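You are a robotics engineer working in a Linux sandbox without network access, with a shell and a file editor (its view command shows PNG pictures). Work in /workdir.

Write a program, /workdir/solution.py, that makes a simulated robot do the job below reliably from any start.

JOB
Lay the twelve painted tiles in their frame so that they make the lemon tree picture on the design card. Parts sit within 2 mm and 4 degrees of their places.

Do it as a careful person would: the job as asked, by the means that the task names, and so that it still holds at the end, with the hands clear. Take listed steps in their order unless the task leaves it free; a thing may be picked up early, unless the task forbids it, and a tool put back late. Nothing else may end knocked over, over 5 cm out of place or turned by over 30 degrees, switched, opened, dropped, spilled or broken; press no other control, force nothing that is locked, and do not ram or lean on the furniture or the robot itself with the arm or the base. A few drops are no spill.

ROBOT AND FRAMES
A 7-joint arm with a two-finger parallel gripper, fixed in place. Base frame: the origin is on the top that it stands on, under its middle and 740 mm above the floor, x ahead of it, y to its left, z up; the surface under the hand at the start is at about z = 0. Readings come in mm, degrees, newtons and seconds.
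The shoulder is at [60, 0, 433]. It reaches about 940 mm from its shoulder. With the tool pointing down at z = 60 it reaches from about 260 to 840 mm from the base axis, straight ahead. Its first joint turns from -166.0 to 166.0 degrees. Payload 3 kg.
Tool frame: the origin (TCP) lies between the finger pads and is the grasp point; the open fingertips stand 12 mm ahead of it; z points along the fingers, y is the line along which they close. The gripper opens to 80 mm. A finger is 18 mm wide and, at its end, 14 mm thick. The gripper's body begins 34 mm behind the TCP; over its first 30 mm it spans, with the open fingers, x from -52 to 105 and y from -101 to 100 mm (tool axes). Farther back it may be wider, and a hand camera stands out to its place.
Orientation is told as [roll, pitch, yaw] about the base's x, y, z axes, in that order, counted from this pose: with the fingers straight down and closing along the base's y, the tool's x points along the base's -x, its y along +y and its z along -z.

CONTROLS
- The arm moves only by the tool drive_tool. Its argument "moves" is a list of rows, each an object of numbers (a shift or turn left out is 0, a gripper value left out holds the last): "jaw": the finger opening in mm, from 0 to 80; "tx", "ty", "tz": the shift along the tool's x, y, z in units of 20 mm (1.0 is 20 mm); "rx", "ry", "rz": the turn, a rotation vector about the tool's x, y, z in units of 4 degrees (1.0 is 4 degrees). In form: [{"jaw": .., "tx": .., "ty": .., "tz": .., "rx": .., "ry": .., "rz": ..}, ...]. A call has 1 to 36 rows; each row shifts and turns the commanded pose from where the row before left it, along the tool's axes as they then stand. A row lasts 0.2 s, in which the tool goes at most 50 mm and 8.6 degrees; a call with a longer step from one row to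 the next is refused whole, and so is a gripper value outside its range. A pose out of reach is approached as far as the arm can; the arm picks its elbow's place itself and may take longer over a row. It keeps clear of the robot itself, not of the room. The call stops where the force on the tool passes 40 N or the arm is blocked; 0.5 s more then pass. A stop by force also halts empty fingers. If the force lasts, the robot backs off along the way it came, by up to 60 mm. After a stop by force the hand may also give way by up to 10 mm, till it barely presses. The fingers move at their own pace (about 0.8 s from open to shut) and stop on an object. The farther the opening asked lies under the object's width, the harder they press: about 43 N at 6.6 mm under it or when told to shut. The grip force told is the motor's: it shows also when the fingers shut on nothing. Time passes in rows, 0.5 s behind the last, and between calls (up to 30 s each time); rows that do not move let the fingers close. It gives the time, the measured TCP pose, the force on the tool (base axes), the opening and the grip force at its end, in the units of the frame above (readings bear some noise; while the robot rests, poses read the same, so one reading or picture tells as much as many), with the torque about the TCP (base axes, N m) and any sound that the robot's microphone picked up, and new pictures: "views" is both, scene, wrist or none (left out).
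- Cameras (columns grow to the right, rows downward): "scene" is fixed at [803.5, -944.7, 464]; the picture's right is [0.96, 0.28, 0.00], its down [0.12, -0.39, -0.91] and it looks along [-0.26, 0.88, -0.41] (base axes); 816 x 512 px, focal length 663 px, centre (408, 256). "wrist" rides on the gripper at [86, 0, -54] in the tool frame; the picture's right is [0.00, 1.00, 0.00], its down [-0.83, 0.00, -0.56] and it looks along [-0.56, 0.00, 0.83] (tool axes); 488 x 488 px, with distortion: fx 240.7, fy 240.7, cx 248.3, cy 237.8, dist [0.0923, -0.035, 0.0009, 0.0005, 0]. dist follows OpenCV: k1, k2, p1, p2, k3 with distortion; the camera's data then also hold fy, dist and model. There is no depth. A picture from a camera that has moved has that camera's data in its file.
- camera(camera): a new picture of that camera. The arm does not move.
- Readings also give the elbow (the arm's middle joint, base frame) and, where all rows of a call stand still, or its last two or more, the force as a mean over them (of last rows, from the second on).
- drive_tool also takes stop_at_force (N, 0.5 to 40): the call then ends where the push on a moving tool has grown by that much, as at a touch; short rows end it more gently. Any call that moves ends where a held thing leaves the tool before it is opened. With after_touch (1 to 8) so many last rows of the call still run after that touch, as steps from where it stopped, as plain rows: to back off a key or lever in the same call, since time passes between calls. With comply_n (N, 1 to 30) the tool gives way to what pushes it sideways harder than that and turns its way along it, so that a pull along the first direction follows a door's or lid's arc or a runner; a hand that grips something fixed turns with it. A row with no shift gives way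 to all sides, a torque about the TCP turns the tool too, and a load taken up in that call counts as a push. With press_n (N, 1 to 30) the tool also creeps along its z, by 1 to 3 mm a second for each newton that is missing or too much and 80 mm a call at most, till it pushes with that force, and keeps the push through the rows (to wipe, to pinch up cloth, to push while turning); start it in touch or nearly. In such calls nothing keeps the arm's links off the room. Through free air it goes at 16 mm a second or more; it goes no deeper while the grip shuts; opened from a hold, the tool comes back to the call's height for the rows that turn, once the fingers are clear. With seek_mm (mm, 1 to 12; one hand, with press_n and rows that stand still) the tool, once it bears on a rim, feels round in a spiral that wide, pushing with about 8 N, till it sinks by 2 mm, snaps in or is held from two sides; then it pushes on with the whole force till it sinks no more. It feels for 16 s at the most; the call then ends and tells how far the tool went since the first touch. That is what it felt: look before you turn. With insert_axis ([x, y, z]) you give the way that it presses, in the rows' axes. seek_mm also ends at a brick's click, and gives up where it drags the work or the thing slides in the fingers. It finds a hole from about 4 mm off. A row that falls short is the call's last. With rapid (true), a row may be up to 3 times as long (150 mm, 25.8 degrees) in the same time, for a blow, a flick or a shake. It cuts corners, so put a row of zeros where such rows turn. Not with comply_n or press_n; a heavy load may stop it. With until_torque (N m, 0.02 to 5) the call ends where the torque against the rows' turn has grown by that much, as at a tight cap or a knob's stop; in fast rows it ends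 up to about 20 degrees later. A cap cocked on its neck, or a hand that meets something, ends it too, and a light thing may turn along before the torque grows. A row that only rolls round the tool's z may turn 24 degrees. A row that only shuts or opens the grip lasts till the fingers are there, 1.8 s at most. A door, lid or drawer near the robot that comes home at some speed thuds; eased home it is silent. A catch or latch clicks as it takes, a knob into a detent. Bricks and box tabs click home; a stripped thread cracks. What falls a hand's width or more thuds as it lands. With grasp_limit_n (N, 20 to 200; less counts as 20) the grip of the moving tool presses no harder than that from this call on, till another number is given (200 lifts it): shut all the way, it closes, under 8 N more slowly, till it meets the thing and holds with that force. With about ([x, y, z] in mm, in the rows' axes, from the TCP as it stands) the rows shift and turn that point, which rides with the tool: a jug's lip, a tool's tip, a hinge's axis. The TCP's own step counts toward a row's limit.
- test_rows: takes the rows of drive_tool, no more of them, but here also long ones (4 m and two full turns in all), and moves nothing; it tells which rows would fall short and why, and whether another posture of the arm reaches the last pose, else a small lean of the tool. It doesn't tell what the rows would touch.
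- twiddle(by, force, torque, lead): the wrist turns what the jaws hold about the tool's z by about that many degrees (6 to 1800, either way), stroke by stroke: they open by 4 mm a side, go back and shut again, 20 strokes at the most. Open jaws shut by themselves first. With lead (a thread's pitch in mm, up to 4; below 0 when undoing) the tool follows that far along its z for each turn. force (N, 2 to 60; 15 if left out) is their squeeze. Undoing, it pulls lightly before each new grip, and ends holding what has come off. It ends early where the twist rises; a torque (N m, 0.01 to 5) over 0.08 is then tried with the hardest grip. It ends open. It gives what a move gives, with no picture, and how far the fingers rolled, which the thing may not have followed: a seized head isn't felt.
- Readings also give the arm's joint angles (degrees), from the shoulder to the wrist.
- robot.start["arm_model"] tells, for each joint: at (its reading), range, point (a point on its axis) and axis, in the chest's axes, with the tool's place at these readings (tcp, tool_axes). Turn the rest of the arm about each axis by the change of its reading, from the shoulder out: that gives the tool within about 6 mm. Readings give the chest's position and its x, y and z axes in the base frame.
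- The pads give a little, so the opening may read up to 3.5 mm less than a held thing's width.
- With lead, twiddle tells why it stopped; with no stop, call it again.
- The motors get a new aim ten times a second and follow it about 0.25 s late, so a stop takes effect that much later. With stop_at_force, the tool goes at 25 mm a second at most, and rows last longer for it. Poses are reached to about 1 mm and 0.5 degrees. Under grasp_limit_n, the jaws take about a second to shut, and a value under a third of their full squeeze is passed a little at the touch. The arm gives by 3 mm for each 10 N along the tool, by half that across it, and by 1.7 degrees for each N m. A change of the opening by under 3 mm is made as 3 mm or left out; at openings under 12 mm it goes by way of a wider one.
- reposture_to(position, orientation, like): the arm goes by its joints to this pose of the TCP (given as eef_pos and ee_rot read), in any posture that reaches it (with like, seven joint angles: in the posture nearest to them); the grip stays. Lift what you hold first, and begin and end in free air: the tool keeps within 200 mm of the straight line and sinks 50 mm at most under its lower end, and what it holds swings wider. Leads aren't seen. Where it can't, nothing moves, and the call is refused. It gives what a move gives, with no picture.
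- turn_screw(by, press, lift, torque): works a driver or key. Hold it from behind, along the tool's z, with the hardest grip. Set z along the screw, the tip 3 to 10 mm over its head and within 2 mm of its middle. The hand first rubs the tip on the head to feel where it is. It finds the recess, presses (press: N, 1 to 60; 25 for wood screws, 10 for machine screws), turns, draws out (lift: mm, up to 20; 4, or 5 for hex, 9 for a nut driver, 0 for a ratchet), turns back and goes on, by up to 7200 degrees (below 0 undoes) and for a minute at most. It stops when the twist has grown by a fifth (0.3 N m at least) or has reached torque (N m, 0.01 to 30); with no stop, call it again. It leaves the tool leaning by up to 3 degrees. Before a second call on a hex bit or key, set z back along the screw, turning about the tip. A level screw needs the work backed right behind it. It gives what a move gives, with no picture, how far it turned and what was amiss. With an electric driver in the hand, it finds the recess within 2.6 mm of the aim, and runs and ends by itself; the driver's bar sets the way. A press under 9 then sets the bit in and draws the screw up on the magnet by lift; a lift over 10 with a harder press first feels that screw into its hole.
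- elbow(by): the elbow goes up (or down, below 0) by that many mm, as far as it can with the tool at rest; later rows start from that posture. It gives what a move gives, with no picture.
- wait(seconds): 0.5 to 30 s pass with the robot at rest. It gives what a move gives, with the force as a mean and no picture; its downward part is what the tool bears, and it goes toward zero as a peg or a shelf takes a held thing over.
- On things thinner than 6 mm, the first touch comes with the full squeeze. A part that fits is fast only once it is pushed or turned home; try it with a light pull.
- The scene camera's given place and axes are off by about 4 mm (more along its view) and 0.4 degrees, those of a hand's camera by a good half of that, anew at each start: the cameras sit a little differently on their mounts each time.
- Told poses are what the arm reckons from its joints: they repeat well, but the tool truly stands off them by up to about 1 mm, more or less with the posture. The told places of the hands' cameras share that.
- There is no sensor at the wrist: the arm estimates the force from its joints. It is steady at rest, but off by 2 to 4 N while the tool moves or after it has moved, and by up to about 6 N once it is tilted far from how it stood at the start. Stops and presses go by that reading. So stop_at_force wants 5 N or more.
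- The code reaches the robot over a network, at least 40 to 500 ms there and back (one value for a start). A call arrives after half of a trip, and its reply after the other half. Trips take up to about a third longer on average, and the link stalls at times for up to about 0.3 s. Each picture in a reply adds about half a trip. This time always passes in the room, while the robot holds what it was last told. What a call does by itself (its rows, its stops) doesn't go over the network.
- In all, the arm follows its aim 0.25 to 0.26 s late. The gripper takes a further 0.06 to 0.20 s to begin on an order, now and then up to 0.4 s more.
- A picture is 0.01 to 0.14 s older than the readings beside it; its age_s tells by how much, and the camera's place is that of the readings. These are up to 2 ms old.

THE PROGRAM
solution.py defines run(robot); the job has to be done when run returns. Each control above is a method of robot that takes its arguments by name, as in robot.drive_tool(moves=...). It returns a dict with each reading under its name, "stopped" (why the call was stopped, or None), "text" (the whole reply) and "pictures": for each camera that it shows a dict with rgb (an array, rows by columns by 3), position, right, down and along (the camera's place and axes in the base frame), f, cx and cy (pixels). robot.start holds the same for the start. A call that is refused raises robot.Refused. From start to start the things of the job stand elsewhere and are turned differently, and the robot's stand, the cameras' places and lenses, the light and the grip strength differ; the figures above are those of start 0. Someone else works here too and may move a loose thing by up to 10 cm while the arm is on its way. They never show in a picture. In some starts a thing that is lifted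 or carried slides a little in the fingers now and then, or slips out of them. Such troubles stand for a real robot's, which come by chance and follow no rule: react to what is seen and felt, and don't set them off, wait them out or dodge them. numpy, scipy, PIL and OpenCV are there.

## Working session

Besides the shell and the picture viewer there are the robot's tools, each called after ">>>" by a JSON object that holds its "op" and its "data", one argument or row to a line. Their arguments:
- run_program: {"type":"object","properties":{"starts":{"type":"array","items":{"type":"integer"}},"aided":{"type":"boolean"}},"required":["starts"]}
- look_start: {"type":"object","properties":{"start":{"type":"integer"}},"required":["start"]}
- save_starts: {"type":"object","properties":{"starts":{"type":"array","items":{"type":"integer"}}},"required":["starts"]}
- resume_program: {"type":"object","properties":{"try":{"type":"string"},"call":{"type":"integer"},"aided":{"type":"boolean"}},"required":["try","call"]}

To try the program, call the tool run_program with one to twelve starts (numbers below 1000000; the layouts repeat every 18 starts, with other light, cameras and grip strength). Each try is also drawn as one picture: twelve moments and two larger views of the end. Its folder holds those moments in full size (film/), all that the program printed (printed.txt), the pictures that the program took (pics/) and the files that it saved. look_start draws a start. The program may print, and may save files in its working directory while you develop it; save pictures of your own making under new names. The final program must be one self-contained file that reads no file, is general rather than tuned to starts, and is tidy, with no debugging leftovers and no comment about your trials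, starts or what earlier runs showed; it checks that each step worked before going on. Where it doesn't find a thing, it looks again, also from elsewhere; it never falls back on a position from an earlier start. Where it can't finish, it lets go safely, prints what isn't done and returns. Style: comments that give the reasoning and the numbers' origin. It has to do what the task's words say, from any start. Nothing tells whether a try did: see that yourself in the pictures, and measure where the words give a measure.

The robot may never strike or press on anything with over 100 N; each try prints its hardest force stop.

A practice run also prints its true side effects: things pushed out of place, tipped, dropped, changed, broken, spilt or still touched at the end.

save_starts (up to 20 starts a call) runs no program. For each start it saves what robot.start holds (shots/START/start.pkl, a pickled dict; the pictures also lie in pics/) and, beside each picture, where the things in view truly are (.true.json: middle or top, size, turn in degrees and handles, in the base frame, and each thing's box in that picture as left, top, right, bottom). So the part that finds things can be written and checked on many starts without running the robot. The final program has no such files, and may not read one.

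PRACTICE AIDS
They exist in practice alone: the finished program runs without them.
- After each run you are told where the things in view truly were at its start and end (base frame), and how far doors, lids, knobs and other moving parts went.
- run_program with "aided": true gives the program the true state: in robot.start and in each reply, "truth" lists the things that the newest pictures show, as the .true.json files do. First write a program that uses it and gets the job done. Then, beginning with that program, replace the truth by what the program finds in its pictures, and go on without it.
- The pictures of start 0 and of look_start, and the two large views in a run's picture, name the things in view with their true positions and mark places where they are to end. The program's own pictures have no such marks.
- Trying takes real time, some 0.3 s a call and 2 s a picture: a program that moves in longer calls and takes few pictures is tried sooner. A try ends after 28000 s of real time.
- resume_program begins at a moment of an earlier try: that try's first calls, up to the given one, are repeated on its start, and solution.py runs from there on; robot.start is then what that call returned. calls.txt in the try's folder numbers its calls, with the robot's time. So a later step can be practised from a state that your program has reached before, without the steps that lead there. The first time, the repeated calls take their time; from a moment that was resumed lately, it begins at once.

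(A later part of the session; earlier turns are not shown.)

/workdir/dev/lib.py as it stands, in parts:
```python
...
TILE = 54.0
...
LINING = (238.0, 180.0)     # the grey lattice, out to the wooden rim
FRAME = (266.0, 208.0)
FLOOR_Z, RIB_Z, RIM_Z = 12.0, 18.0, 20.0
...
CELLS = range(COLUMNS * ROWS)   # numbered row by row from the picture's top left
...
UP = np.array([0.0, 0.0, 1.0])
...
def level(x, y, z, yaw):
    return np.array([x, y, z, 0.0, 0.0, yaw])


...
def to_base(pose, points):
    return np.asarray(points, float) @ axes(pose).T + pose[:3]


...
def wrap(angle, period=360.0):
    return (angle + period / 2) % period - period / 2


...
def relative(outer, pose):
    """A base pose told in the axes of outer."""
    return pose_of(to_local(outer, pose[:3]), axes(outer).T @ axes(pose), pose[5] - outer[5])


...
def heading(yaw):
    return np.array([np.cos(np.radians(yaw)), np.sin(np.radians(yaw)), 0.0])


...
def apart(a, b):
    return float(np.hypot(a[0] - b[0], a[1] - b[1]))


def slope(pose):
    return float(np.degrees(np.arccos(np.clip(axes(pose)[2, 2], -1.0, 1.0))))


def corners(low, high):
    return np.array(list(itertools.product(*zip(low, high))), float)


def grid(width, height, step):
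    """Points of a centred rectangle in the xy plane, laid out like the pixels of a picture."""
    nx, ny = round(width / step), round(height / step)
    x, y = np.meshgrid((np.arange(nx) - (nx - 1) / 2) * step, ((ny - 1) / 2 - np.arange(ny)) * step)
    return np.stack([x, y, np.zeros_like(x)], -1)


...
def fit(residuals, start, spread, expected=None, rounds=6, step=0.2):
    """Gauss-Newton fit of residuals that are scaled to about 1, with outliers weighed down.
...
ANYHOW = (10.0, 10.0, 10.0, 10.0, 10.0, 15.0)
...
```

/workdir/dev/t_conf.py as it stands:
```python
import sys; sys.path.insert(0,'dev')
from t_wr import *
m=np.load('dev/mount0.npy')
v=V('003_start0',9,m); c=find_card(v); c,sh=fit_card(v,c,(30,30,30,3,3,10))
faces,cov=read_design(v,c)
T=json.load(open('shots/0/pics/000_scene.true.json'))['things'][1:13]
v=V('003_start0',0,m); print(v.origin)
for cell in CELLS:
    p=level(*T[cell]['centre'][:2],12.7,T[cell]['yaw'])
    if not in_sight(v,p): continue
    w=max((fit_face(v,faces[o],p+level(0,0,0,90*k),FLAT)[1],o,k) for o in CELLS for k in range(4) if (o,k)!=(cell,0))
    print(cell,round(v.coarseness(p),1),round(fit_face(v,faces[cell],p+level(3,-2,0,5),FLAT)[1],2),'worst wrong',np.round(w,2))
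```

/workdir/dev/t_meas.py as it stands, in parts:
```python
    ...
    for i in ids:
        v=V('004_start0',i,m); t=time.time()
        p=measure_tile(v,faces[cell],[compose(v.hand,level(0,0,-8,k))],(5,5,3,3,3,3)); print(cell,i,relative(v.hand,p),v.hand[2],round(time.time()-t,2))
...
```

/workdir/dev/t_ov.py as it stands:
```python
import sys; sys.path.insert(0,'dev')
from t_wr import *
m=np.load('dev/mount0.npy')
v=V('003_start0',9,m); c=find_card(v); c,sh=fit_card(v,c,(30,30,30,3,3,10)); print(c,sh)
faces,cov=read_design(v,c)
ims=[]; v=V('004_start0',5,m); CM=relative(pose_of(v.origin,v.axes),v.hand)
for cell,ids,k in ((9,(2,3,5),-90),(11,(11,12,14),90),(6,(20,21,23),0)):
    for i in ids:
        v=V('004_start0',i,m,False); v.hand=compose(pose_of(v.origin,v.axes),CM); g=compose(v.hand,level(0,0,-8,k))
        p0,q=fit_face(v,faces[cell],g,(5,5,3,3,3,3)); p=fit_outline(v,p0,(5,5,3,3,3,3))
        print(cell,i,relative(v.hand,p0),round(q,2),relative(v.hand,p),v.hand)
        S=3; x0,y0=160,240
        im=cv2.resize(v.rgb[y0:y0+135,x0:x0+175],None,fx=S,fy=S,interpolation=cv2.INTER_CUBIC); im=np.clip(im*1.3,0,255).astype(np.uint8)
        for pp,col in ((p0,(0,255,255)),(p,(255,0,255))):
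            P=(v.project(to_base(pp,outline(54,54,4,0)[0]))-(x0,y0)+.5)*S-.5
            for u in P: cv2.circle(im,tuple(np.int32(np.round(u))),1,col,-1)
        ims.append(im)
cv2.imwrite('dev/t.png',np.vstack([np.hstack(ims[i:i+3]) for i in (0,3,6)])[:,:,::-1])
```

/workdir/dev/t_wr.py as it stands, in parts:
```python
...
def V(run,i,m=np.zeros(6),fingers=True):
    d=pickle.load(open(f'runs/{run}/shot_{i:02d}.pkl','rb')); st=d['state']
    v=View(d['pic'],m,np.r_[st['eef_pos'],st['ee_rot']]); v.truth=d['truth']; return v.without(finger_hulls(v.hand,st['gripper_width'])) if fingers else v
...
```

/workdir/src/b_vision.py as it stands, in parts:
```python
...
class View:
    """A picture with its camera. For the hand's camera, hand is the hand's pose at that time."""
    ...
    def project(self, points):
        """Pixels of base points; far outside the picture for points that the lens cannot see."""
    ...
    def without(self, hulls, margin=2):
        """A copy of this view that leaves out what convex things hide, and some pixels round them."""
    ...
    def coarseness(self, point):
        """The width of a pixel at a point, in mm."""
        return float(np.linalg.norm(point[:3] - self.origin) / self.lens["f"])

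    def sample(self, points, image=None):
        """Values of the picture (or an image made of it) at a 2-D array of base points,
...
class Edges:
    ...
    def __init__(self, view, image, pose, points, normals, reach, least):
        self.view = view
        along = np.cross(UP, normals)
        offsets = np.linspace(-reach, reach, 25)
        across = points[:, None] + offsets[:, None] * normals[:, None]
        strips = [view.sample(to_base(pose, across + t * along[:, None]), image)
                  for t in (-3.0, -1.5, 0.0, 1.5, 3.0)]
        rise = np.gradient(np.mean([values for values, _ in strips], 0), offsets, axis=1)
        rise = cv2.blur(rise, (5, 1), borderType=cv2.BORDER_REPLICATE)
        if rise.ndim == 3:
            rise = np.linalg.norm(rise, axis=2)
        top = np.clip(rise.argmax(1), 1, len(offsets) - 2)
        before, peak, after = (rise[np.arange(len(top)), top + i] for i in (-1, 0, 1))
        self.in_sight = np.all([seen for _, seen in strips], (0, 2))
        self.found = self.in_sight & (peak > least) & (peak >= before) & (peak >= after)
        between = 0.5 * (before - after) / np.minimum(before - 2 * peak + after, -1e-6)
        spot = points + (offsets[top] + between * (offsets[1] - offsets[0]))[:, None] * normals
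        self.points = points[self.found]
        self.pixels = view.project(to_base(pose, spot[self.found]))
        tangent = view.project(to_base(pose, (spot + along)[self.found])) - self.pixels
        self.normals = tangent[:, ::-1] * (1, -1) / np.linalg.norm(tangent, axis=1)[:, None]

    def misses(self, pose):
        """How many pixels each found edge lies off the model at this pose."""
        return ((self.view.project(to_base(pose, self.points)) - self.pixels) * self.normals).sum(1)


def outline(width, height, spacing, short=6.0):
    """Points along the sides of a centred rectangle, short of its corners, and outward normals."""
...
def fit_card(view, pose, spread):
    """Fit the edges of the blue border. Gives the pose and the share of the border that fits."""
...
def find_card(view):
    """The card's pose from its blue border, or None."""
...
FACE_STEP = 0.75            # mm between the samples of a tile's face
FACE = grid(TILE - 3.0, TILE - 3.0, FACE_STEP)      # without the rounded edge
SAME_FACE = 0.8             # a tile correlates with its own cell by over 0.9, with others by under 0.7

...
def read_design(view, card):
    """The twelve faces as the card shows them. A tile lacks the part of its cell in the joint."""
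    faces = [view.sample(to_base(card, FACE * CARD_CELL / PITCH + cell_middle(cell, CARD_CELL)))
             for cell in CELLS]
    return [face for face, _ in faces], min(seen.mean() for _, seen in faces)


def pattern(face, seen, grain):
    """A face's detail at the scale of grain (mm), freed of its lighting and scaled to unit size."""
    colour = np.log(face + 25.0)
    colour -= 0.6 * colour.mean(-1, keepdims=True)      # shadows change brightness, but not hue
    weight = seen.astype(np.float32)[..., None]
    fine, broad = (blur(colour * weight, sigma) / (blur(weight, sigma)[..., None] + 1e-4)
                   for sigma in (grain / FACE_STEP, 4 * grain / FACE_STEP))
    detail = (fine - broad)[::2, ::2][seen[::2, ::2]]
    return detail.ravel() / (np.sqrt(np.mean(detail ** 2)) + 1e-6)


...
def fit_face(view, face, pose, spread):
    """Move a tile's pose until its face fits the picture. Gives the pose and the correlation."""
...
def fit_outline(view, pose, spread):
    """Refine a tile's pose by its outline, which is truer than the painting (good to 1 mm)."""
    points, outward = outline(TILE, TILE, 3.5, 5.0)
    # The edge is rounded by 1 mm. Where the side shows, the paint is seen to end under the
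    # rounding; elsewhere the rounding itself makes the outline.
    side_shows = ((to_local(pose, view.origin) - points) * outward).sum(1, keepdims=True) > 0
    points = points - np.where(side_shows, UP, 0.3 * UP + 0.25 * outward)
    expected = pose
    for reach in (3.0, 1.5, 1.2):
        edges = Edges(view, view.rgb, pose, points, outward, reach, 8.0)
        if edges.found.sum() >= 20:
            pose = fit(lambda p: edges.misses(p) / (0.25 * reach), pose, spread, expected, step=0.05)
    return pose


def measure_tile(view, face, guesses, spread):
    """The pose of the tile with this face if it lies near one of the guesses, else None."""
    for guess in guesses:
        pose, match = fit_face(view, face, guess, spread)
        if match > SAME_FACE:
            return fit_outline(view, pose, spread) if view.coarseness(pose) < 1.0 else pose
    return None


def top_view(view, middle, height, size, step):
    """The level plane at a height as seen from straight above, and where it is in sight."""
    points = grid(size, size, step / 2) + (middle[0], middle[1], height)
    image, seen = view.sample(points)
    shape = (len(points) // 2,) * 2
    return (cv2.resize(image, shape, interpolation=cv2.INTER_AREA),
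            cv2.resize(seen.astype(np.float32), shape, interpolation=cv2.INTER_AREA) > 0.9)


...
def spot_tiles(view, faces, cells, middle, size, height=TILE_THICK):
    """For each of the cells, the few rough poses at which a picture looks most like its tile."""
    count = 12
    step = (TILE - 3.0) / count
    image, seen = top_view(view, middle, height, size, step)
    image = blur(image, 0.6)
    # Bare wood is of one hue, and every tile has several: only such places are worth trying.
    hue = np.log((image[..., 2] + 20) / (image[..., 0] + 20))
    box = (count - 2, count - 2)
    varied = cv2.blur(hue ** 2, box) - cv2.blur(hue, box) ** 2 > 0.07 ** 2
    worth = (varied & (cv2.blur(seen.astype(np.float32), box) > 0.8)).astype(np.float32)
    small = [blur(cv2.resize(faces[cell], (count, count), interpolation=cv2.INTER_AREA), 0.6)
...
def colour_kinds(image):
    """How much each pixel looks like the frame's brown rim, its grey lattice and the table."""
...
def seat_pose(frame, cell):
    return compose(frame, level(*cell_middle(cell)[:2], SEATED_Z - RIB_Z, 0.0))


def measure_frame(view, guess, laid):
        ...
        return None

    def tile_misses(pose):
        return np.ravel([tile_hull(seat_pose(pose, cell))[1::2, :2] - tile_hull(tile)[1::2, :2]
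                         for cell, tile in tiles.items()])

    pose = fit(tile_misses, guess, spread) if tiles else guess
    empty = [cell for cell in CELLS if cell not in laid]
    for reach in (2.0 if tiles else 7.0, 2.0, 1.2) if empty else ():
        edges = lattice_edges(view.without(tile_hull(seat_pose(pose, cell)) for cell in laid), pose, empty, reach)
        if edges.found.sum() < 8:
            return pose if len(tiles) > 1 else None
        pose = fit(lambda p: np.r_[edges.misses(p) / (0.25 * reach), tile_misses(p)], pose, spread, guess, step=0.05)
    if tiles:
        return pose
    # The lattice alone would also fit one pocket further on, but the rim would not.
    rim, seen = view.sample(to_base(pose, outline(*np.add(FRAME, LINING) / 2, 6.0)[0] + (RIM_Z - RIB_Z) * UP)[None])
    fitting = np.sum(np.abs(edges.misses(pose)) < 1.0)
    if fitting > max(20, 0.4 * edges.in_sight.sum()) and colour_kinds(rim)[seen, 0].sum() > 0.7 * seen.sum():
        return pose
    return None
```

```bash
cd /workdir && for sup in 0.0 0.35 0.6; do for mg in 3.0 6.0; do echo "== sup $sup margin $mg"; cat src/a_head.py src/b_vision.py src/c_arm.py | sed "s/colour -= 0.6/colour -= $sup/; s/FACE = grid(TILE - 3.0, TILE - 3.0/FACE = grid(TILE - $mg, TILE - $mg/" > dev/lib.py; python3 dev/t_ov.py | cut -c1-98 | tail -9; python3 dev/t_conf.py | tail -8 | awk '{printf "%s/%s ", $3,$6}'; echo; done; done
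```

```text
== sup 0.0 margin 3.0
9 2 [  2.46  -0.67  -8.84   1.1    0.5  -89.77] 0.97 [  0.66  -0.38  -7.03  -0.81   0.16 -90.16] [
9 3 [  5.    -1.13 -10.77   2.43   1.09 -88.86] 0.96 [  0.77  -0.33  -7.24  -0.67  -0.09 -90.09] [
9 5 [  4.13  -1.08 -10.09   2.07   1.54 -88.53] 0.96 [  1.07  -0.13  -7.36  -0.18  -0.91 -90.45] [
11 11 [ 0.94  0.23 -9.77 -0.5  -0.71 90.09] 0.95 [-0.9  -0.42 -8.41  0.75 -0.72 90.15] [412.97 132
11 12 [  1.68   0.31 -10.36  -0.9   -0.6   90.25] 0.94 [-0.84 -0.45 -8.47  0.75 -0.7  90.11] [ 473
11 14 [  1.7    0.31 -10.4   -1.03  -0.58  90.3 ] 0.94 [-0.76 -0.39 -8.51  0.63 -0.36 90.06] [ 474
6 20 [ 0.91 -0.43 -9.12  0.35 -1.3   0.46] 0.91 [-0.81 -0.46 -7.84  0.39  0.23  0.22] [338.62 -91.
6 21 [ 0.63 -0.47 -8.94  0.37 -0.97  0.44] 0.94 [-0.88 -0.34 -7.8   0.43  0.31  0.22] [473.33 -93.
6 23 [ 0.22 -0.49 -8.62  0.32 -0.73  0.35] 0.94 [-0.76 -0.43 -7.9   0.53  0.19  0.41] [472.24 -93.
0.98/[0.48 0.98/[0.48 0.98/[0.49 0.98/[0.49 0.97/[ 0.98/[0.46 0.97/[0.5 0.96/[0.66 
== sup 0.0 margin 6.0
9 2 [  2.09  -0.63  -8.54   0.88   0.57 -89.74] 0.97 [  0.6   -0.38  -7.02  -0.76   0.11 -90.17] [
9 3 [  2.26  -0.75  -8.7    0.94   0.84 -89.33] 0.97 [  0.78  -0.33  -7.23  -0.63  -0.11 -90.1 ] [
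9 5 [  2.3   -0.77  -8.73   0.88   1.06 -89.07] 0.96 [  1.07  -0.12  -7.36  -0.16  -0.93 -90.46] [
11 11 [-0.83  0.01 -8.4  -0.14 -0.87 90.3 ] 0.96 [-0.9  -0.42 -8.41  0.75 -0.73 90.15] [412.97 132
11 12 [-1.04  0.   -8.22  0.02 -0.9  90.41] 0.97 [-0.84 -0.45 -8.47  0.76 -0.71 90.11] [ 473.49 -1
11 14 [-1.02 -0.   -8.24 -0.05 -0.92 90.45] 0.97 [-0.77 -0.39 -8.51  0.64 -0.36 90.06] [ 474.29 -1
6 20 [ 0.13 -0.47 -8.49  0.15 -1.04  0.44] 0.93 [-0.81 -0.46 -7.84  0.39  0.24  0.21] [338.62 -91.
6 21 [ 0.37 -0.47 -8.65  0.11 -1.06  0.53] 0.95 [-0.88 -0.33 -7.79  0.42  0.3   0.22] [473.33 -93.
6 23 [-0.12 -0.5  -8.3   0.1  -0.8   0.37] 0.95 [-0.76 -0.43 -7.89  0.49  0.18  0.4 ] [472.24 -93.
0.99/[0.5 0.98/[0.51 0.98/[0.5 0.98/[0.48 0.98/[0.54 0.98/[0.47 0.97/[0.48 0.97/[0.58 
== sup 0.35 margin 3.0
9 2 [  2.47  -0.66  -8.84   1.11   0.5  -89.8 ] 0.98 [  0.62  -0.39  -7.02  -0.79   0.16 -90.18] [
9 3 [  4.47  -1.04 -10.36   2.19   1.14 -88.9 ] 0.97 [  0.77  -0.33  -7.24  -0.66  -0.11 -90.09] [
9 5 [  3.62  -0.95  -9.73   1.71   0.88 -89.35] 0.96 [  1.07  -0.12  -7.35  -0.17  -0.93 -90.45] [
11 11 [  4.65   1.24 -12.51  -2.01  -0.42  89.74] 0.91 [  1.82   0.61 -10.69  -0.83  -0.55  89.84]
11 12 [ 0.97  0.36 -9.78 -0.48 -0.42 89.94] 0.96 [-0.84 -0.45 -8.47  0.74 -0.7  90.12] [ 473.49 -1
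11 14 [  1.27   0.42 -10.05  -0.72  -0.4   90.01] 0.95 [-0.78 -0.42 -8.5   0.66 -0.47 90.07] [ 474
6 20 [ 0.96 -0.41 -9.14  0.4  -1.32  0.6 ] 0.91 [-0.81 -0.46 -7.84  0.38  0.23  0.22] [338.62 -91.
6 21 [ 0.72 -0.46 -8.99  0.46 -1.02  0.59] 0.94 [-0.88 -0.33 -7.8   0.42  0.31  0.21] [473.33 -93.
6 23 [ 0.31 -0.48 -8.66  0.37 -0.81  0.49] 0.94 [-0.76 -0.43 -7.89  0.52  0.19  0.41] [472.24 -93.
0.98/[0.49 0.97/[0.48 0.97/[0.44 0.97/[0.47 0.97/[ 0.98/[0.43 0.98/[0.47 0.96/[0.72 
== sup 0.35 margin 6.0
9 2 [  1.88  -0.59  -8.37   0.75   0.51 -89.87] 0.98 [  0.66  -0.39  -7.03  -0.79   0.17 -90.17] [
9 3 [  2.49  -0.75  -8.86   1.04   0.8  -89.37] 0.97 [  0.76  -0.33  -7.23  -0.66  -0.07 -90.08] [
9 5 [  2.08  -0.72  -8.56   0.69   0.83 -89.34] 0.96 [  1.07  -0.13  -7.36  -0.16  -0.89 -90.45] [
11 11 [-0.61  0.09 -8.55 -0.25 -0.84 90.23] 0.97 [-0.91 -0.42 -8.41  0.77 -0.72 90.15] [412.97 132
11 12 [-0.96  0.06 -8.3  -0.01 -0.95 90.39] 0.97 [-0.85 -0.45 -8.47  0.75 -0.7  90.11] [ 473.49 -1
11 14 [-0.95  0.05 -8.3  -0.07 -0.95 90.4 ] 0.97 [-0.77 -0.39 -8.51  0.65 -0.35 90.06] [ 474.29 -1
6 20 [ 0.72 -0.42 -8.88  0.22 -1.36  0.68] 0.92 [-0.81 -0.46 -7.84  0.38  0.23  0.21] [338.62 -91.
6 21 [ 0.52 -0.47 -8.73  0.09 -1.15  0.61] 0.95 [-0.88 -0.33 -7.79  0.42  0.3   0.21] [473.33 -93.
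6 23 [-0.02 -0.51 -8.36  0.18 -0.8   0.46] 0.95 [-0.76 -0.43 -7.89  0.53  0.19  0.41] [472.24 -93.
0.98/[0.46 0.98/[ 0.97/[0.45 0.98/[0.48 0.97/[ 0.98/[ 0.97/[0.48 0.95/[0.49 
== sup 0.6 margin 3.0
9 2 [  2.4   -0.65  -8.78   1.09   0.49 -89.83] 0.99 [  0.61  -0.4   -7.02  -0.78   0.23 -90.2 ] [
9 3 [  4.37  -1.01 -10.29   2.16   1.02 -89.1 ] 0.97 [  0.77  -0.33  -7.23  -0.66  -0.11 -90.09] [
9 5 [  3.75  -0.94  -9.83   1.78   0.83 -89.42] 0.96 [  1.06  -0.14  -7.36  -0.22  -0.85 -90.45] [
11 11 [  4.61   1.39 -12.53  -2.13  -0.23  89.49] 0.94 [  1.95   0.66 -10.8   -0.92  -0.48  89.77]
11 12 [ 1.06  0.46 -9.82 -0.43 -0.4  89.9 ] 0.97 [-0.83 -0.45 -8.47  0.74 -0.7  90.11] [ 473.49 -1
11 14 [ 1.15  0.5  -9.96 -0.66 -0.34 89.91] 0.96 [-0.77 -0.42 -8.5   0.66 -0.51 90.08] [ 474.29 -1
6 20 [ 1.41 -0.36 -9.45  0.47 -1.52  0.83] 0.9 [-0.81 -0.46 -7.84  0.38  0.23  0.21] [338.62 -91.2
6 21 [ 0.92 -0.45 -9.1   0.49 -1.15  0.71] 0.94 [-0.88 -0.33 -7.8   0.42  0.31  0.21] [473.33 -93.
6 23 [ 0.56 -0.46 -8.8   0.4  -0.96  0.68] 0.94 [-0.77 -0.44 -7.9   0.6   0.22  0.42] [472.24 -93.
0.97/[0.42 0.96/[0.46 0.97/[0.32 0.97/[0.48 0.97/[ 0.98/[ 0.98/[0.5 0.96/[0.77 
== sup 0.6 margin 6.0
9 2 [  1.78  -0.57  -8.28   0.69   0.47 -89.94] 0.99 [  0.64  -0.39  -7.03  -0.8    0.14 -90.18] [
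9 3 [  2.62  -0.75  -8.96   1.1    0.83 -89.33] 0.97 [  0.77  -0.32  -7.23  -0.65  -0.11 -90.09] [
9 5 [  2.03  -0.69  -8.53   0.62   0.7  -89.47] 0.97 [  1.07  -0.12  -7.36  -0.18  -0.93 -90.46] [
11 11 [-0.31  0.2  -8.77 -0.38 -0.78 90.13] 0.97 [-0.9  -0.42 -8.41  0.76 -0.74 90.16] [412.97 132
11 12 [-0.82  0.15 -8.41 -0.09 -0.93 90.3 ] 0.97 [-0.85 -0.45 -8.47  0.76 -0.7  90.11] [ 473.49 -1
11 14 [-0.67  0.15 -8.53 -0.21 -0.88 90.22] 0.97 [-0.79 -0.41 -8.5   0.66 -0.48 90.07] [ 474.29 -1
6 20 [ 1.24 -0.37 -9.18  0.05 -1.66  0.9 ] 0.92 [-0.81 -0.46 -7.84  0.38  0.23  0.21] [338.62 -91.
6 21 [ 0.92 -0.44 -8.97  0.11 -1.39  0.76] 0.94 [-0.88 -0.34 -7.8   0.43  0.32  0.21] [473.33 -93.
6 23 [ 0.51 -0.46 -8.71  0.28 -1.04  0.69] 0.95 [-0.75 -0.43 -7.9   0.54  0.19  0.41] [472.24 -93.
0.98/[0.44 0.97/[0.45 0.97/[0.42 0.98/[0.46 0.97/[ 0.98/[ 0.98/[0.52 0.94/[ 
```

```bash
cd /workdir && python3 - <<'EOF'
s=open('src/b_vision.py').read()
s=s.replace('''    colour = np.log(face + 25.0)
    colour -= 0.6 * colour.mean(-1, keepdims=True)      # shadows change brightness, but not hue
''','''    colour = np.log(face + 25.0)
''')
s=s.replace('''FACE = grid(TILE - 3.0, TILE - 3.0, FACE_STEP)      # without the rounded edge
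''','''FACE_SIZE = TILE - 6.0      # without the rounded edge and what blurs in over it
FACE = grid(FACE_SIZE, FACE_SIZE, FACE_STEP)
''')
s=s.replace("step = (TILE - 3.0) / count","step = FACE_SIZE / count")
s=s.replace("by over 0.9, with others by under 0.7","by over 0.9, with others by under 0.65")
old=s[s.index('def measure_tile('):s.index('def top_view(')]
new='''def measure_tile(view, face, guesses, spread):
    """The pose of the tile with this face if it lies near one of the guesses, else None."""
    for guess in guesses:
        pose, match = fit_face(view, face, guess, spread)
        if match < SAME_FACE:
            continue
        if view.coarseness(pose) < 1.0:
            pose = fit_outline(view, pose, spread)
            if 0.0 < slope(pose) < 2.0:     # a slope is measured to 0.7 degrees, so this is none
                pose = fit_outline(view, level(*pose[:3], pose[5]), np.multiply(spread, (1, 1, 1, 0, 0, 1)))
        return pose
    return None


'''
s=s.replace(old,new)
old=s[s.index('    # The lattice alone would also fit'):]
new='''    # Edges of every direction have to fit. They would do so one pocket further on too,
    # but there the rim would not be brown.
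    fitting = np.zeros(len(edges.found), bool)
    fitting[edges.found] = np.abs(edges.misses(pose)) < 1.0
    sides = [edges.in_sight & (edges.model_normals @ heading(yaw) > 0.5) for yaw in (0, 90, 180, 270)]
    rim, seen = view.sample(to_base(pose, outline(*np.add(FRAME, LINING) / 2, 6.0)[0] + (RIM_Z - RIB_Z) * UP)[None])
    if all(fitting[side].sum() >= 0.4 * side.sum() for side in sides) and fitting.sum() >= 20 \\
            and colour_kinds(rim)[seen, 0].sum() > 0.7 * seen.sum():
        return pose
    return None


'''
s=s.replace(old,new)
s=s.replace('''        self.view = view
        along =''','''        self.view = view
        self.model_normals = normals
        along =''')
s=s.replace("for reach in (2.0 if tiles else 7.0, 2.0, 1.2) if empty else ():","for reach in ((2.0, 1.2) if tiles else (7.0, 4.0, 2.0, 1.2)) if empty else ():")
open('src/b_vision.py','w').write(s)
EOF
cat src/a_head.py src/b_vision.py src/c_arm.py > dev/lib.py; sed -i "s/v=V('004_start0',i,m); t=time.time()/v=V('004_start0',i,m,False); t=time.time()/" dev/t_meas.py; python3 dev/t_meas.py | cut -c1-220; python3 - <<'EOF'
import json,numpy as np
for s in range(18):
    T=json.load(open(f'/workdir/shots/{s}/pics/000_scene.true.json'))['things']
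    f=T[0]; t=[x for x in T if x['name']=='painted tile']; c=[x for x in T if x['name']=='design card'][0]
    B=[np.degrees(np.arctan2(x['centre'][1],x['centre'][0]-60)) for x in t]
    print(s,len(t),'frame',f['centre'][:2],int(np.hypot(f['centre'][0]-60,f['centre'][1])),f['yaw'],'card',c['centre'][:2],c['yaw'],'bearings',int(min(B)),int(max(B)),'max dist from frame',int(max(np.hypot(*np.subtract(x['centre'][:2],f['centre'][:2])) for x in t)))
EOF
```

```text
[744.82  22.48 126.12  59.93  -0.01 -40.96] 0.875
9 1 [  1.76  -1.24  -6.99  -0.2    0.2  -89.7 ] 20.5 0.2
9 2 [  1.84  -0.95  -6.82  -0.1    0.2  -90.19] 70.2 0.2
9 3 [  1.33  -0.34  -6.88   0.    -0.4  -90.19] 68.5 0.13
9 5 [  0.98  -0.29  -7.34  -0.3   -0.2  -90.23] 50.2 0.18
9 6 [  1.21  -0.61  -7.02   0.    -0.1  -90.31] 36.6 0.18
11 10 [-0.39 -0.57 -8.09  0.1  -0.4  90.05] 21.7 0.17
11 11 [-0.22 -0.51 -8.64  0.1  -0.1  89.95] 70.8 0.2
11 12 [-1.03 -0.46 -8.17 -0.1   0.3  89.75] 68.5 0.19
11 14 [-0.61 -0.42 -8.16  0.    0.1  90.03] 50.4 0.16
11 15 [-0.48 -0.69 -7.88  0.    0.   89.5 ] 33.8 0.14
6 19 [-0.81 -0.3  -7.38  0.1  -0.2   0.09] 20.7 0.18
6 20 [-0.39 -0.93 -7.34 -0.   -0.3   0.19] 69.7 0.18
6 21 [-0.69 -0.55 -7.34 -0.3   0.2   0.1 ] 71.3 0.13
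6 23 [-0.74 -0.26 -7.4  -0.2   0.3   0.23] 50.5 0.16
6 24 [-0.92 -0.58 -7.22  0.    0.3   0.29] 37.3 0.18
frame [ 534.4  -113.9    17.8     0.11    0.08   46.41] 0.15
frame [ 534.39 -113.9    17.83    0.12    0.05   46.41] 0.16
frame [ 534.4  -113.9    17.84    0.12    0.04   46.41] 0.13
frame None 0.08
   5 [ 0.17  0.04  0.75 -0.11 -0.07  0.07]
frame [ 534.11 -113.71   18.      0.04    0.01   46.39] 0.18
frame [ 534.08 -113.71   18.01    0.      0.03   46.38] 0.18
frame [ 534.07 -113.7    18.     -0.02    0.03   46.37] 0.2
frame None 0.11
   5 [-5.89 -0.57  4.04 -0.04 -0.02 -0.36]
   4 [ 0.8   0.37  1.09 -0.04 -0.01 -0.11]
frame [ 534.31 -113.59   17.77    0.06    0.08   46.41] 0.25
frame [ 534.31 -113.59   17.77    0.07    0.08   46.41] 0.33
frame [ 534.31 -113.59   17.8     0.1     0.05   46.41] 0.34
frame None 0.13
   5 [ 0.73 -1.24 -0.09 -0.06 -0.08 -0.23]
   4 [ 0.07  0.16  1.16 -0.06 -0.08 -0.12]
   1 [ 0.57  0.06 -0.21 -0.06 -0.08 -0.1 ]
[array([ 534.19, -113.65,   18.29,    0.3 ,   -0.01,   46.46]), array([ 534.15, -113.63,   18.17,    0.37,   -0.09,   46.46]), array([ 534.18, -113.59,   18.23,    0.34,    0.03,   46.47]), None, None, None]
[array([ 534.43, -113.31,   18.  ,    0.07,    0.07,   46.47]), array([ 534.43, -113.31,   18.  ,    0.07,    0.07,   46.47]), array([ 534.43, -113.31,   18.  ,    0.07,    0.07,   46.47]), None, None, None]
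[array([ 534.4 , -113.6 ,   17.98,    0.09,    0.06,   46.43]), array([ 534.4 , -113.6 ,   17.98,    0.09,    0.06,   46.43]), None, None, None, None]
[array([ 533.89, -113.64,   17.73,    0.14,    0.12,   46.42]), array([ 533.89, -113.64,   17.73,    0.14,    0.11,   46.42]), array([ 533.88, -113.63,   17.73,    0.13,    0.11,   46.42]), None, None, None]
[array([ 534.07, -113.74,   18.03,    0.13,    0.07,   46.42]), array([ 534.07, -113.74,   18.02,    0.13,    0.08,   46.42]), array([ 534.07, -113.73,   18.02,    0.13,    0.07,   46.42]), None, None, None]
0 12 frame [534.0, -112.0] 487 46.0 card [763.0, 46.0] -41.0 bearings -44 31 max dist from frame 369Traceback (most recent call last):
  File "<stdin>", line 4, in <module>
IndexError: list index out of range
```

```bash
cd /workdir && cat > /tmp/a.py <<'EOF'
import sys; sys.path.insert(0,'dev')
from t_wr import *
m=np.load('dev/mount0.npy')
v=V('003_start0',9,m); c=find_card(v); c,sh=fit_card(v,c,(30,30,30,3,3,10))
faces,cov=read_design(v,c)
f0=level(534.2,-113.6,18,46.4); ims=[]
for i in (17,26):
    v=V('004_start0',i,m)
    occ={8:[5],17:[5,4],26:[5,4,1]}[i]
    laid={c:np.ascontiguousarray(np.rot90(faces[cell],k//90)) for cell,c,k in list(zip((9,11,6),(5,4,1),(-90,90,0)))[:len(occ)]}
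    S=3;x0,y0=130,150
    im=cv2.resize((v.rgb*(0.5+0.5*v.open[...,None]))[y0:y0+240,x0:x0+260],None,fx=S,fy=S,interpolation=cv2.INTER_CUBIC); im=np.clip(im*1.3,0,255).astype(np.uint8)
    for c in laid:
        p0,q=fit_face(v,laid[c],seat_pose(f0,c),ANYHOW); p=fit_outline(v,p0,ANYHOW); print(relative(seat_pose(f0,c),p0),relative(seat_pose(f0,c),p))
        for pp,col in ((p0,(0,255,255)),(p,(255,0,255))):
            P=(v.project(to_base(pp,outline(54,54,4,0)[0]))-(x0,y0)+.5)*S-.5
            for u in P: cv2.circle(im,tuple(np.int32(np.round(u))),1,col,-1)
    ims.append(im)
cv2.imwrite('dev/t.png',np.hstack(ims)[:,:,::-1])
EOF
python3 /tmp/a.py; python3 - <<'EOF'
import json,numpy as np
for s in range(18):
    T=json.load(open(f'/workdir/shots/{s}/pics/000_scene.true.json'))['things']
    W=json.load(open(f'/workdir/shots/{s}/pics/000_wrist.true.json'))['things']
    f=T[0]; t=[x for x in T if x['name']=='painted tile']; c=([x for x in T+W if x['name']=='design card']+[dict(centre=[0,0],yaw=None)])[0]
    B=[np.degrees(np.arctan2(x['centre'][1],x['centre'][0]-60)) for x in t]
    print(s,len(t),'frame',f['centre'][:2],int(np.hypot(f['centre'][0]-60,f['centre'][1])),f['yaw'],'card',c['centre'][:2],c['yaw'],'bearings',int(min(B)),int(max(B)),'max dist from frame',int(max(np.hypot(*np.subtract(x['centre'][:2],f['centre'][:2])) for x in t)))
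EOF
```

```text
[ 1.34 -0.4  -0.56  0.63 -0.69  0.87] [-3.9  -0.27  2.53  0.37 -1.58  0.13]
[-0.2   0.75  2.32  0.54  0.35 -0.14] [ 0.4   0.39  1.49 -0.08  0.78 -0.17]
[-1.08 -0.07  1.84  0.42  0.04  0.27] [ 2.73 -1.69 -1.1  -0.44  2.02 -0.89]
[ 0.75  0.55  1.02 -0.22 -1.12  0.43] [ 0.12  0.31  1.74  1.2  -0.34 -0.02]
[ 0.14  0.05  0.44 -0.18 -0.47  0.56] [0.11 0.   0.48 0.92 0.94 0.23]
0 12 frame [534.0, -112.0] 487 46.0 card [763.0, 46.0] -41.0 bearings -44 31 max dist from frame 369
1 12 frame [348.0, -305.0] 419 4.0 card [0, 0] None bearings -99 -12 max dist from frame 392
2 12 frame [446.0, 214.0] 441 77.0 card [0, 0] None bearings 0 94 max dist from frame 421
3 12 frame [479.0, -51.0] 422 -53.0 card [718.0, 92.0] -50.0 bearings -43 53 max dist from frame 411
4 12 frame [524.0, 131.0] 482 -136.0 card [732.0, -101.0] -134.0 bearings -42 50 max dist from frame 423
5 12 frame [527.0, -98.0] 477 -48.0 card [0, 0] None bearings -41 47 max dist from frame 426
6 12 frame [467.0, -73.0] 413 51.0 card [640.0, 160.0] -48.0 bearings -51 48 max dist from frame 431
7 12 frame [303.0, -298.0] 384 -121.0 card [0, 0] None bearings -71 51 max dist from frame 512
8 12 frame [360.0, 297.0] 422 -12.0 card [0, 0] None bearings 11 114 max dist from frame 425
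9 12 frame [288.0, -364.0] 429 -85.0 card [542.0, -429.0] -91.0 bearings -86 -15 max dist from frame 390
10 12 frame [537.0, -155.0] 501 -45.0 card [0, 0] None bearings -44 25 max dist from frame 369
11 12 frame [220.0, -440.0] 468 -90.0 card [511.0, -458.0] -90.0 bearings -97 0 max dist from frame 439
12 12 frame [473.0, -1.0] 413 45.0 card [269.0, 276.0] 45.0 bearings -52 34 max dist from frame 439
13 12 frame [435.0, 220.0] 434 69.0 card [526.0, 580.0] -4.0 bearings 7 90 max dist from frame 421
14 12 frame [499.0, 347.0] 559 -5.0 card [0, 0] None bearings 0 83 max dist from frame 467
15 12 frame [516.0, -142.0] 477 -41.0 card [0, 0] None bearings -54 42 max dist from frame 412
16 12 frame [467.0, -85.0] 415 -45.0 card [0, 0] None bearings -42 47 max dist from frame 418
17 12 frame [452.0, -113.0] 407 -131.0 card [0, 0] None bearings -44 49 max dist from frame 422
```

View /workdir/dev/t.png

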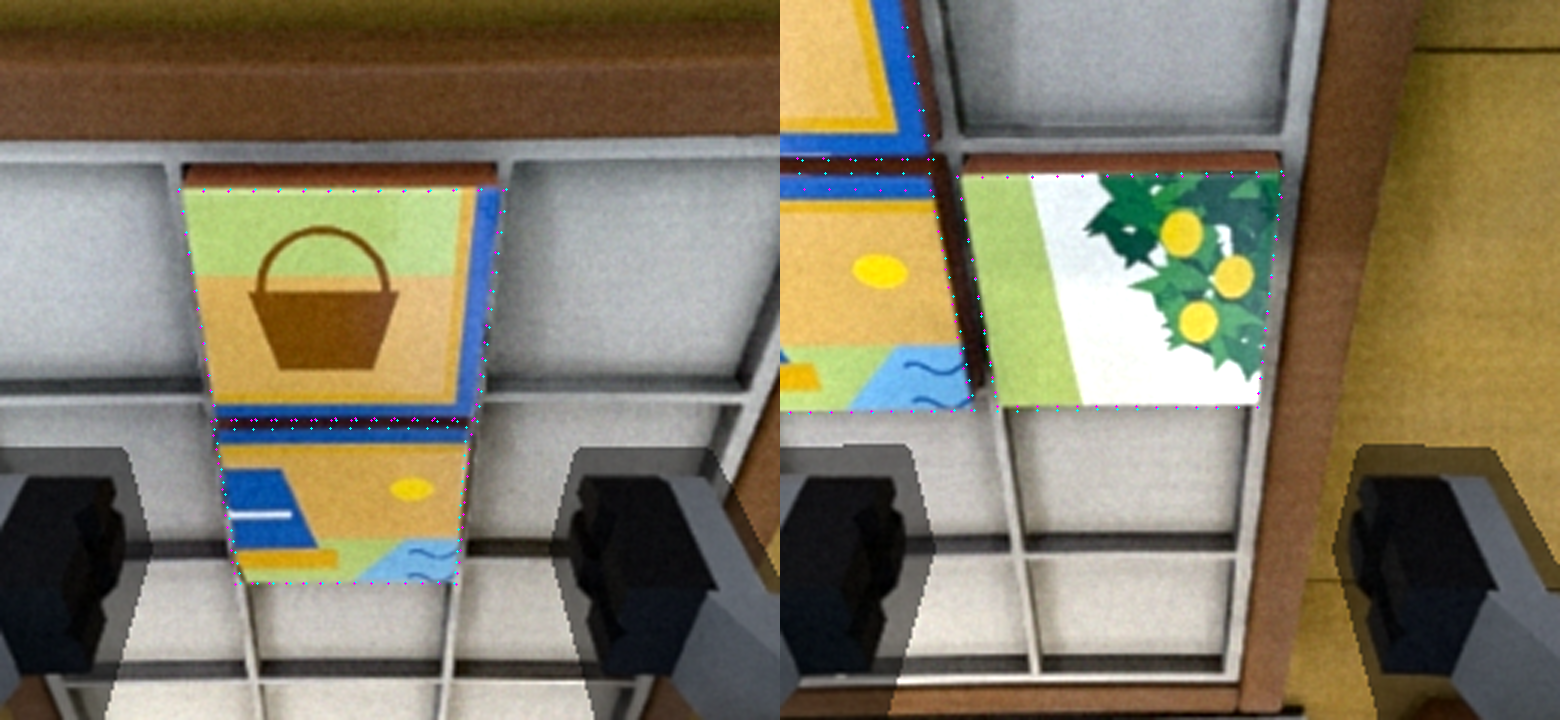

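```bash
cd /workdir && python3 - <<'EOF'
s=open('src/b_vision.py').read()
s=s.replace("    for reach in (3.0, 1.5, 1.2):\n","    for reach in (1.8, 1.4, 1.2):   # well short of a neighbour's edge, 4 mm away\n")
old=s[s.index('def measure_tile('):s.index('def top_view(')]
new='''def measure_tile(view, face, guesses, spread):
    """The pose of the tile with this face if it lies near one of the guesses, else None."""
    for guess in guesses:
        pose, match = fit_face(view, face, guess, spread)
        if match > SAME_FACE:
            return fit_outline(view, pose, spread) if view.coarseness(pose) < 1.0 else pose
    return None


'''
s=s.replace(old,new)
open('src/b_vision.py','w').write(s)
EOF
cat src/a_head.py src/b_vision.py src/c_arm.py > dev/lib.py; python3 dev/t_ov.py | cut -c1-100; python3 /tmp/a.py
```

```text
[744.82  22.48 126.12  59.93  -0.01 -40.96] 0.875
9 2 [  2.09  -0.63  -8.54   0.88   0.57 -89.74] 0.97 [  0.62  -0.4   -7.03  -0.79   0.2  -90.18] [38
9 3 [  2.26  -0.75  -8.7    0.94   0.84 -89.33] 0.97 [  0.77  -0.32  -7.23  -0.68  -0.14 -90.09] [ 5
9 5 [  2.3   -0.77  -8.73   0.88   1.06 -89.07] 0.96 [  0.94  -0.22  -7.31  -0.37  -0.5  -90.3 ] [ 5
11 11 [-0.83  0.01 -8.4  -0.14 -0.87 90.3 ] 0.96 [-0.9  -0.42 -8.41  0.75 -0.76 90.16] [412.97 132.2
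11 12 [-1.04  0.   -8.22  0.02 -0.9  90.41] 0.97 [-0.83 -0.45 -8.47  0.75 -0.69 90.11] [ 473.49 -175
11 14 [-1.02 -0.   -8.24 -0.05 -0.92 90.45] 0.97 [-0.78 -0.38 -8.51  0.65 -0.31 90.06] [ 474.29 -174
6 20 [ 0.13 -0.47 -8.49  0.15 -1.04  0.44] 0.93 [-0.81 -0.46 -7.84  0.37  0.24  0.2 ] [338.62 -91.24
6 21 [ 0.37 -0.47 -8.65  0.11 -1.06  0.53] 0.95 [-0.88 -0.33 -7.8   0.42  0.3   0.21] [473.33 -93.06
6 23 [-0.12 -0.5  -8.3   0.1  -0.8   0.37] 0.95 [-0.77 -0.45 -7.89  0.6   0.21  0.42] [472.24 -93.01
[ 1.34 -0.4  -0.56  0.63 -0.69  0.87] [-0.72 -0.2   1.69  0.33  1.05 -0.08]
[-0.2   0.75  2.32  0.54  0.35 -0.14] [ 0.39  0.37  1.51  0.14  0.81 -0.16]
[-1.08 -0.07  1.84  0.42  0.04  0.27] [ 0.42 -1.05  0.31  0.71  0.2  -0.13]
[ 0.75  0.55  1.02 -0.22 -1.12  0.43] [ 0.12  0.32  1.74  1.21 -0.32 -0.02]
[ 0.14  0.05  0.44 -0.18 -0.47  0.56] [0.14 0.01 0.43 0.82 0.89 0.22]
```

```bash
cd /workdir && cat > /tmp/a.py <<'EOF'
import sys; sys.path.insert(0,'dev')
from t_wr import *
m=np.load('dev/mount0.npy')
v=V('003_start0',9,m); c=find_card(v); c,sh=fit_card(v,c,(30,30,30,3,3,10))
faces,cov=read_design(v,c)
cards={}
for s in range(18):
    d=pickle.load(open(f'shots/{s}/start.pkl','rb')); v=View(d['pictures']['scene'])
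    T=json.load(open(f'shots/{s}/pics/000_scene.true.json'))['things']; c=find_card(v); cards[s]=c
    v=v.without([to_base(c,corners((-180,-146,-5),(180,160,0)))])
    t=time.time(); sp=spot_tiles(v,faces,list(CELLS),T[0]['centre'],1100); t=time.time()-t
    rank=[next((i for i,p in enumerate(sp[k]) if apart(p,T[k+1]['centre'])<50),'-') for k in CELLS]
    junk=sum(min(apart(p,x['centre']) for x in T[1:13])>60 for k in CELLS for p in sp[k][:2])
    print(s,'rel yaw',round(wrap(T[0]['yaw']-c[5])),'ranks',*rank,'junk',junk,round(t,1))
pickle.dump(cards,open('dev/cards.pkl','wb'))
EOF
python3 /tmp/a.py
```

```text
0 rel yaw 87 ranks 0 0 0 1 0 0 0 0 0 0 0 0 junk 5 1.0
1 rel yaw 0 ranks 0 0 0 0 0 0 0 0 0 0 0 0 junk 3 0.9
2 rel yaw 78 ranks 0 0 0 1 0 0 0 0 0 0 0 0 junk 3 1.3
3 rel yaw -3 ranks 0 0 0 - 0 0 0 0 0 0 0 0 junk 7 1.3
4 rel yaw -2 ranks 0 0 0 1 0 0 0 0 0 0 0 0 junk 5 1.3
5 rel yaw 4 ranks 0 0 0 3 0 0 0 0 0 0 0 0 junk 7 1.3
6 rel yaw 99 ranks 0 0 0 - 0 0 0 0 0 0 0 0 junk 5 1.3
7 rel yaw -77 ranks 0 0 0 - 0 0 0 0 0 0 0 0 junk 6 1.1
8 rel yaw -15 ranks 0 0 0 3 0 0 0 - 0 0 0 0 junk 6 1.0
9 rel yaw 6 ranks 0 0 0 - 0 0 0 0 0 0 0 0 junk 8 1.0
10 rel yaw 2 ranks 0 0 0 1 0 0 0 0 0 0 0 0 junk 5 1.1
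11 rel yaw 0 ranks 0 0 0 1 0 0 0 0 0 0 0 0 junk 4 1.0
12 rel yaw 0 ranks 0 0 0 3 0 0 0 0 0 0 0 0 junk 4 0.9
13 rel yaw 73 ranks 0 0 0 1 0 0 0 0 0 0 0 0 junk 3 1.1
14 rel yaw 173 ranks 0 0 0 2 0 0 0 0 0 0 0 0 junk 6 1.2
15 rel yaw 4 ranks 0 0 0 1 0 0 0 0 0 0 0 0 junk 7 1.2
16 rel yaw -4 ranks 0 0 0 1 0 0 0 0 0 0 0 0 junk 5 1.1
17 rel yaw -96 ranks 0 0 0 0 0 0 0 0 0 0 0 0 junk 4 0.9
```

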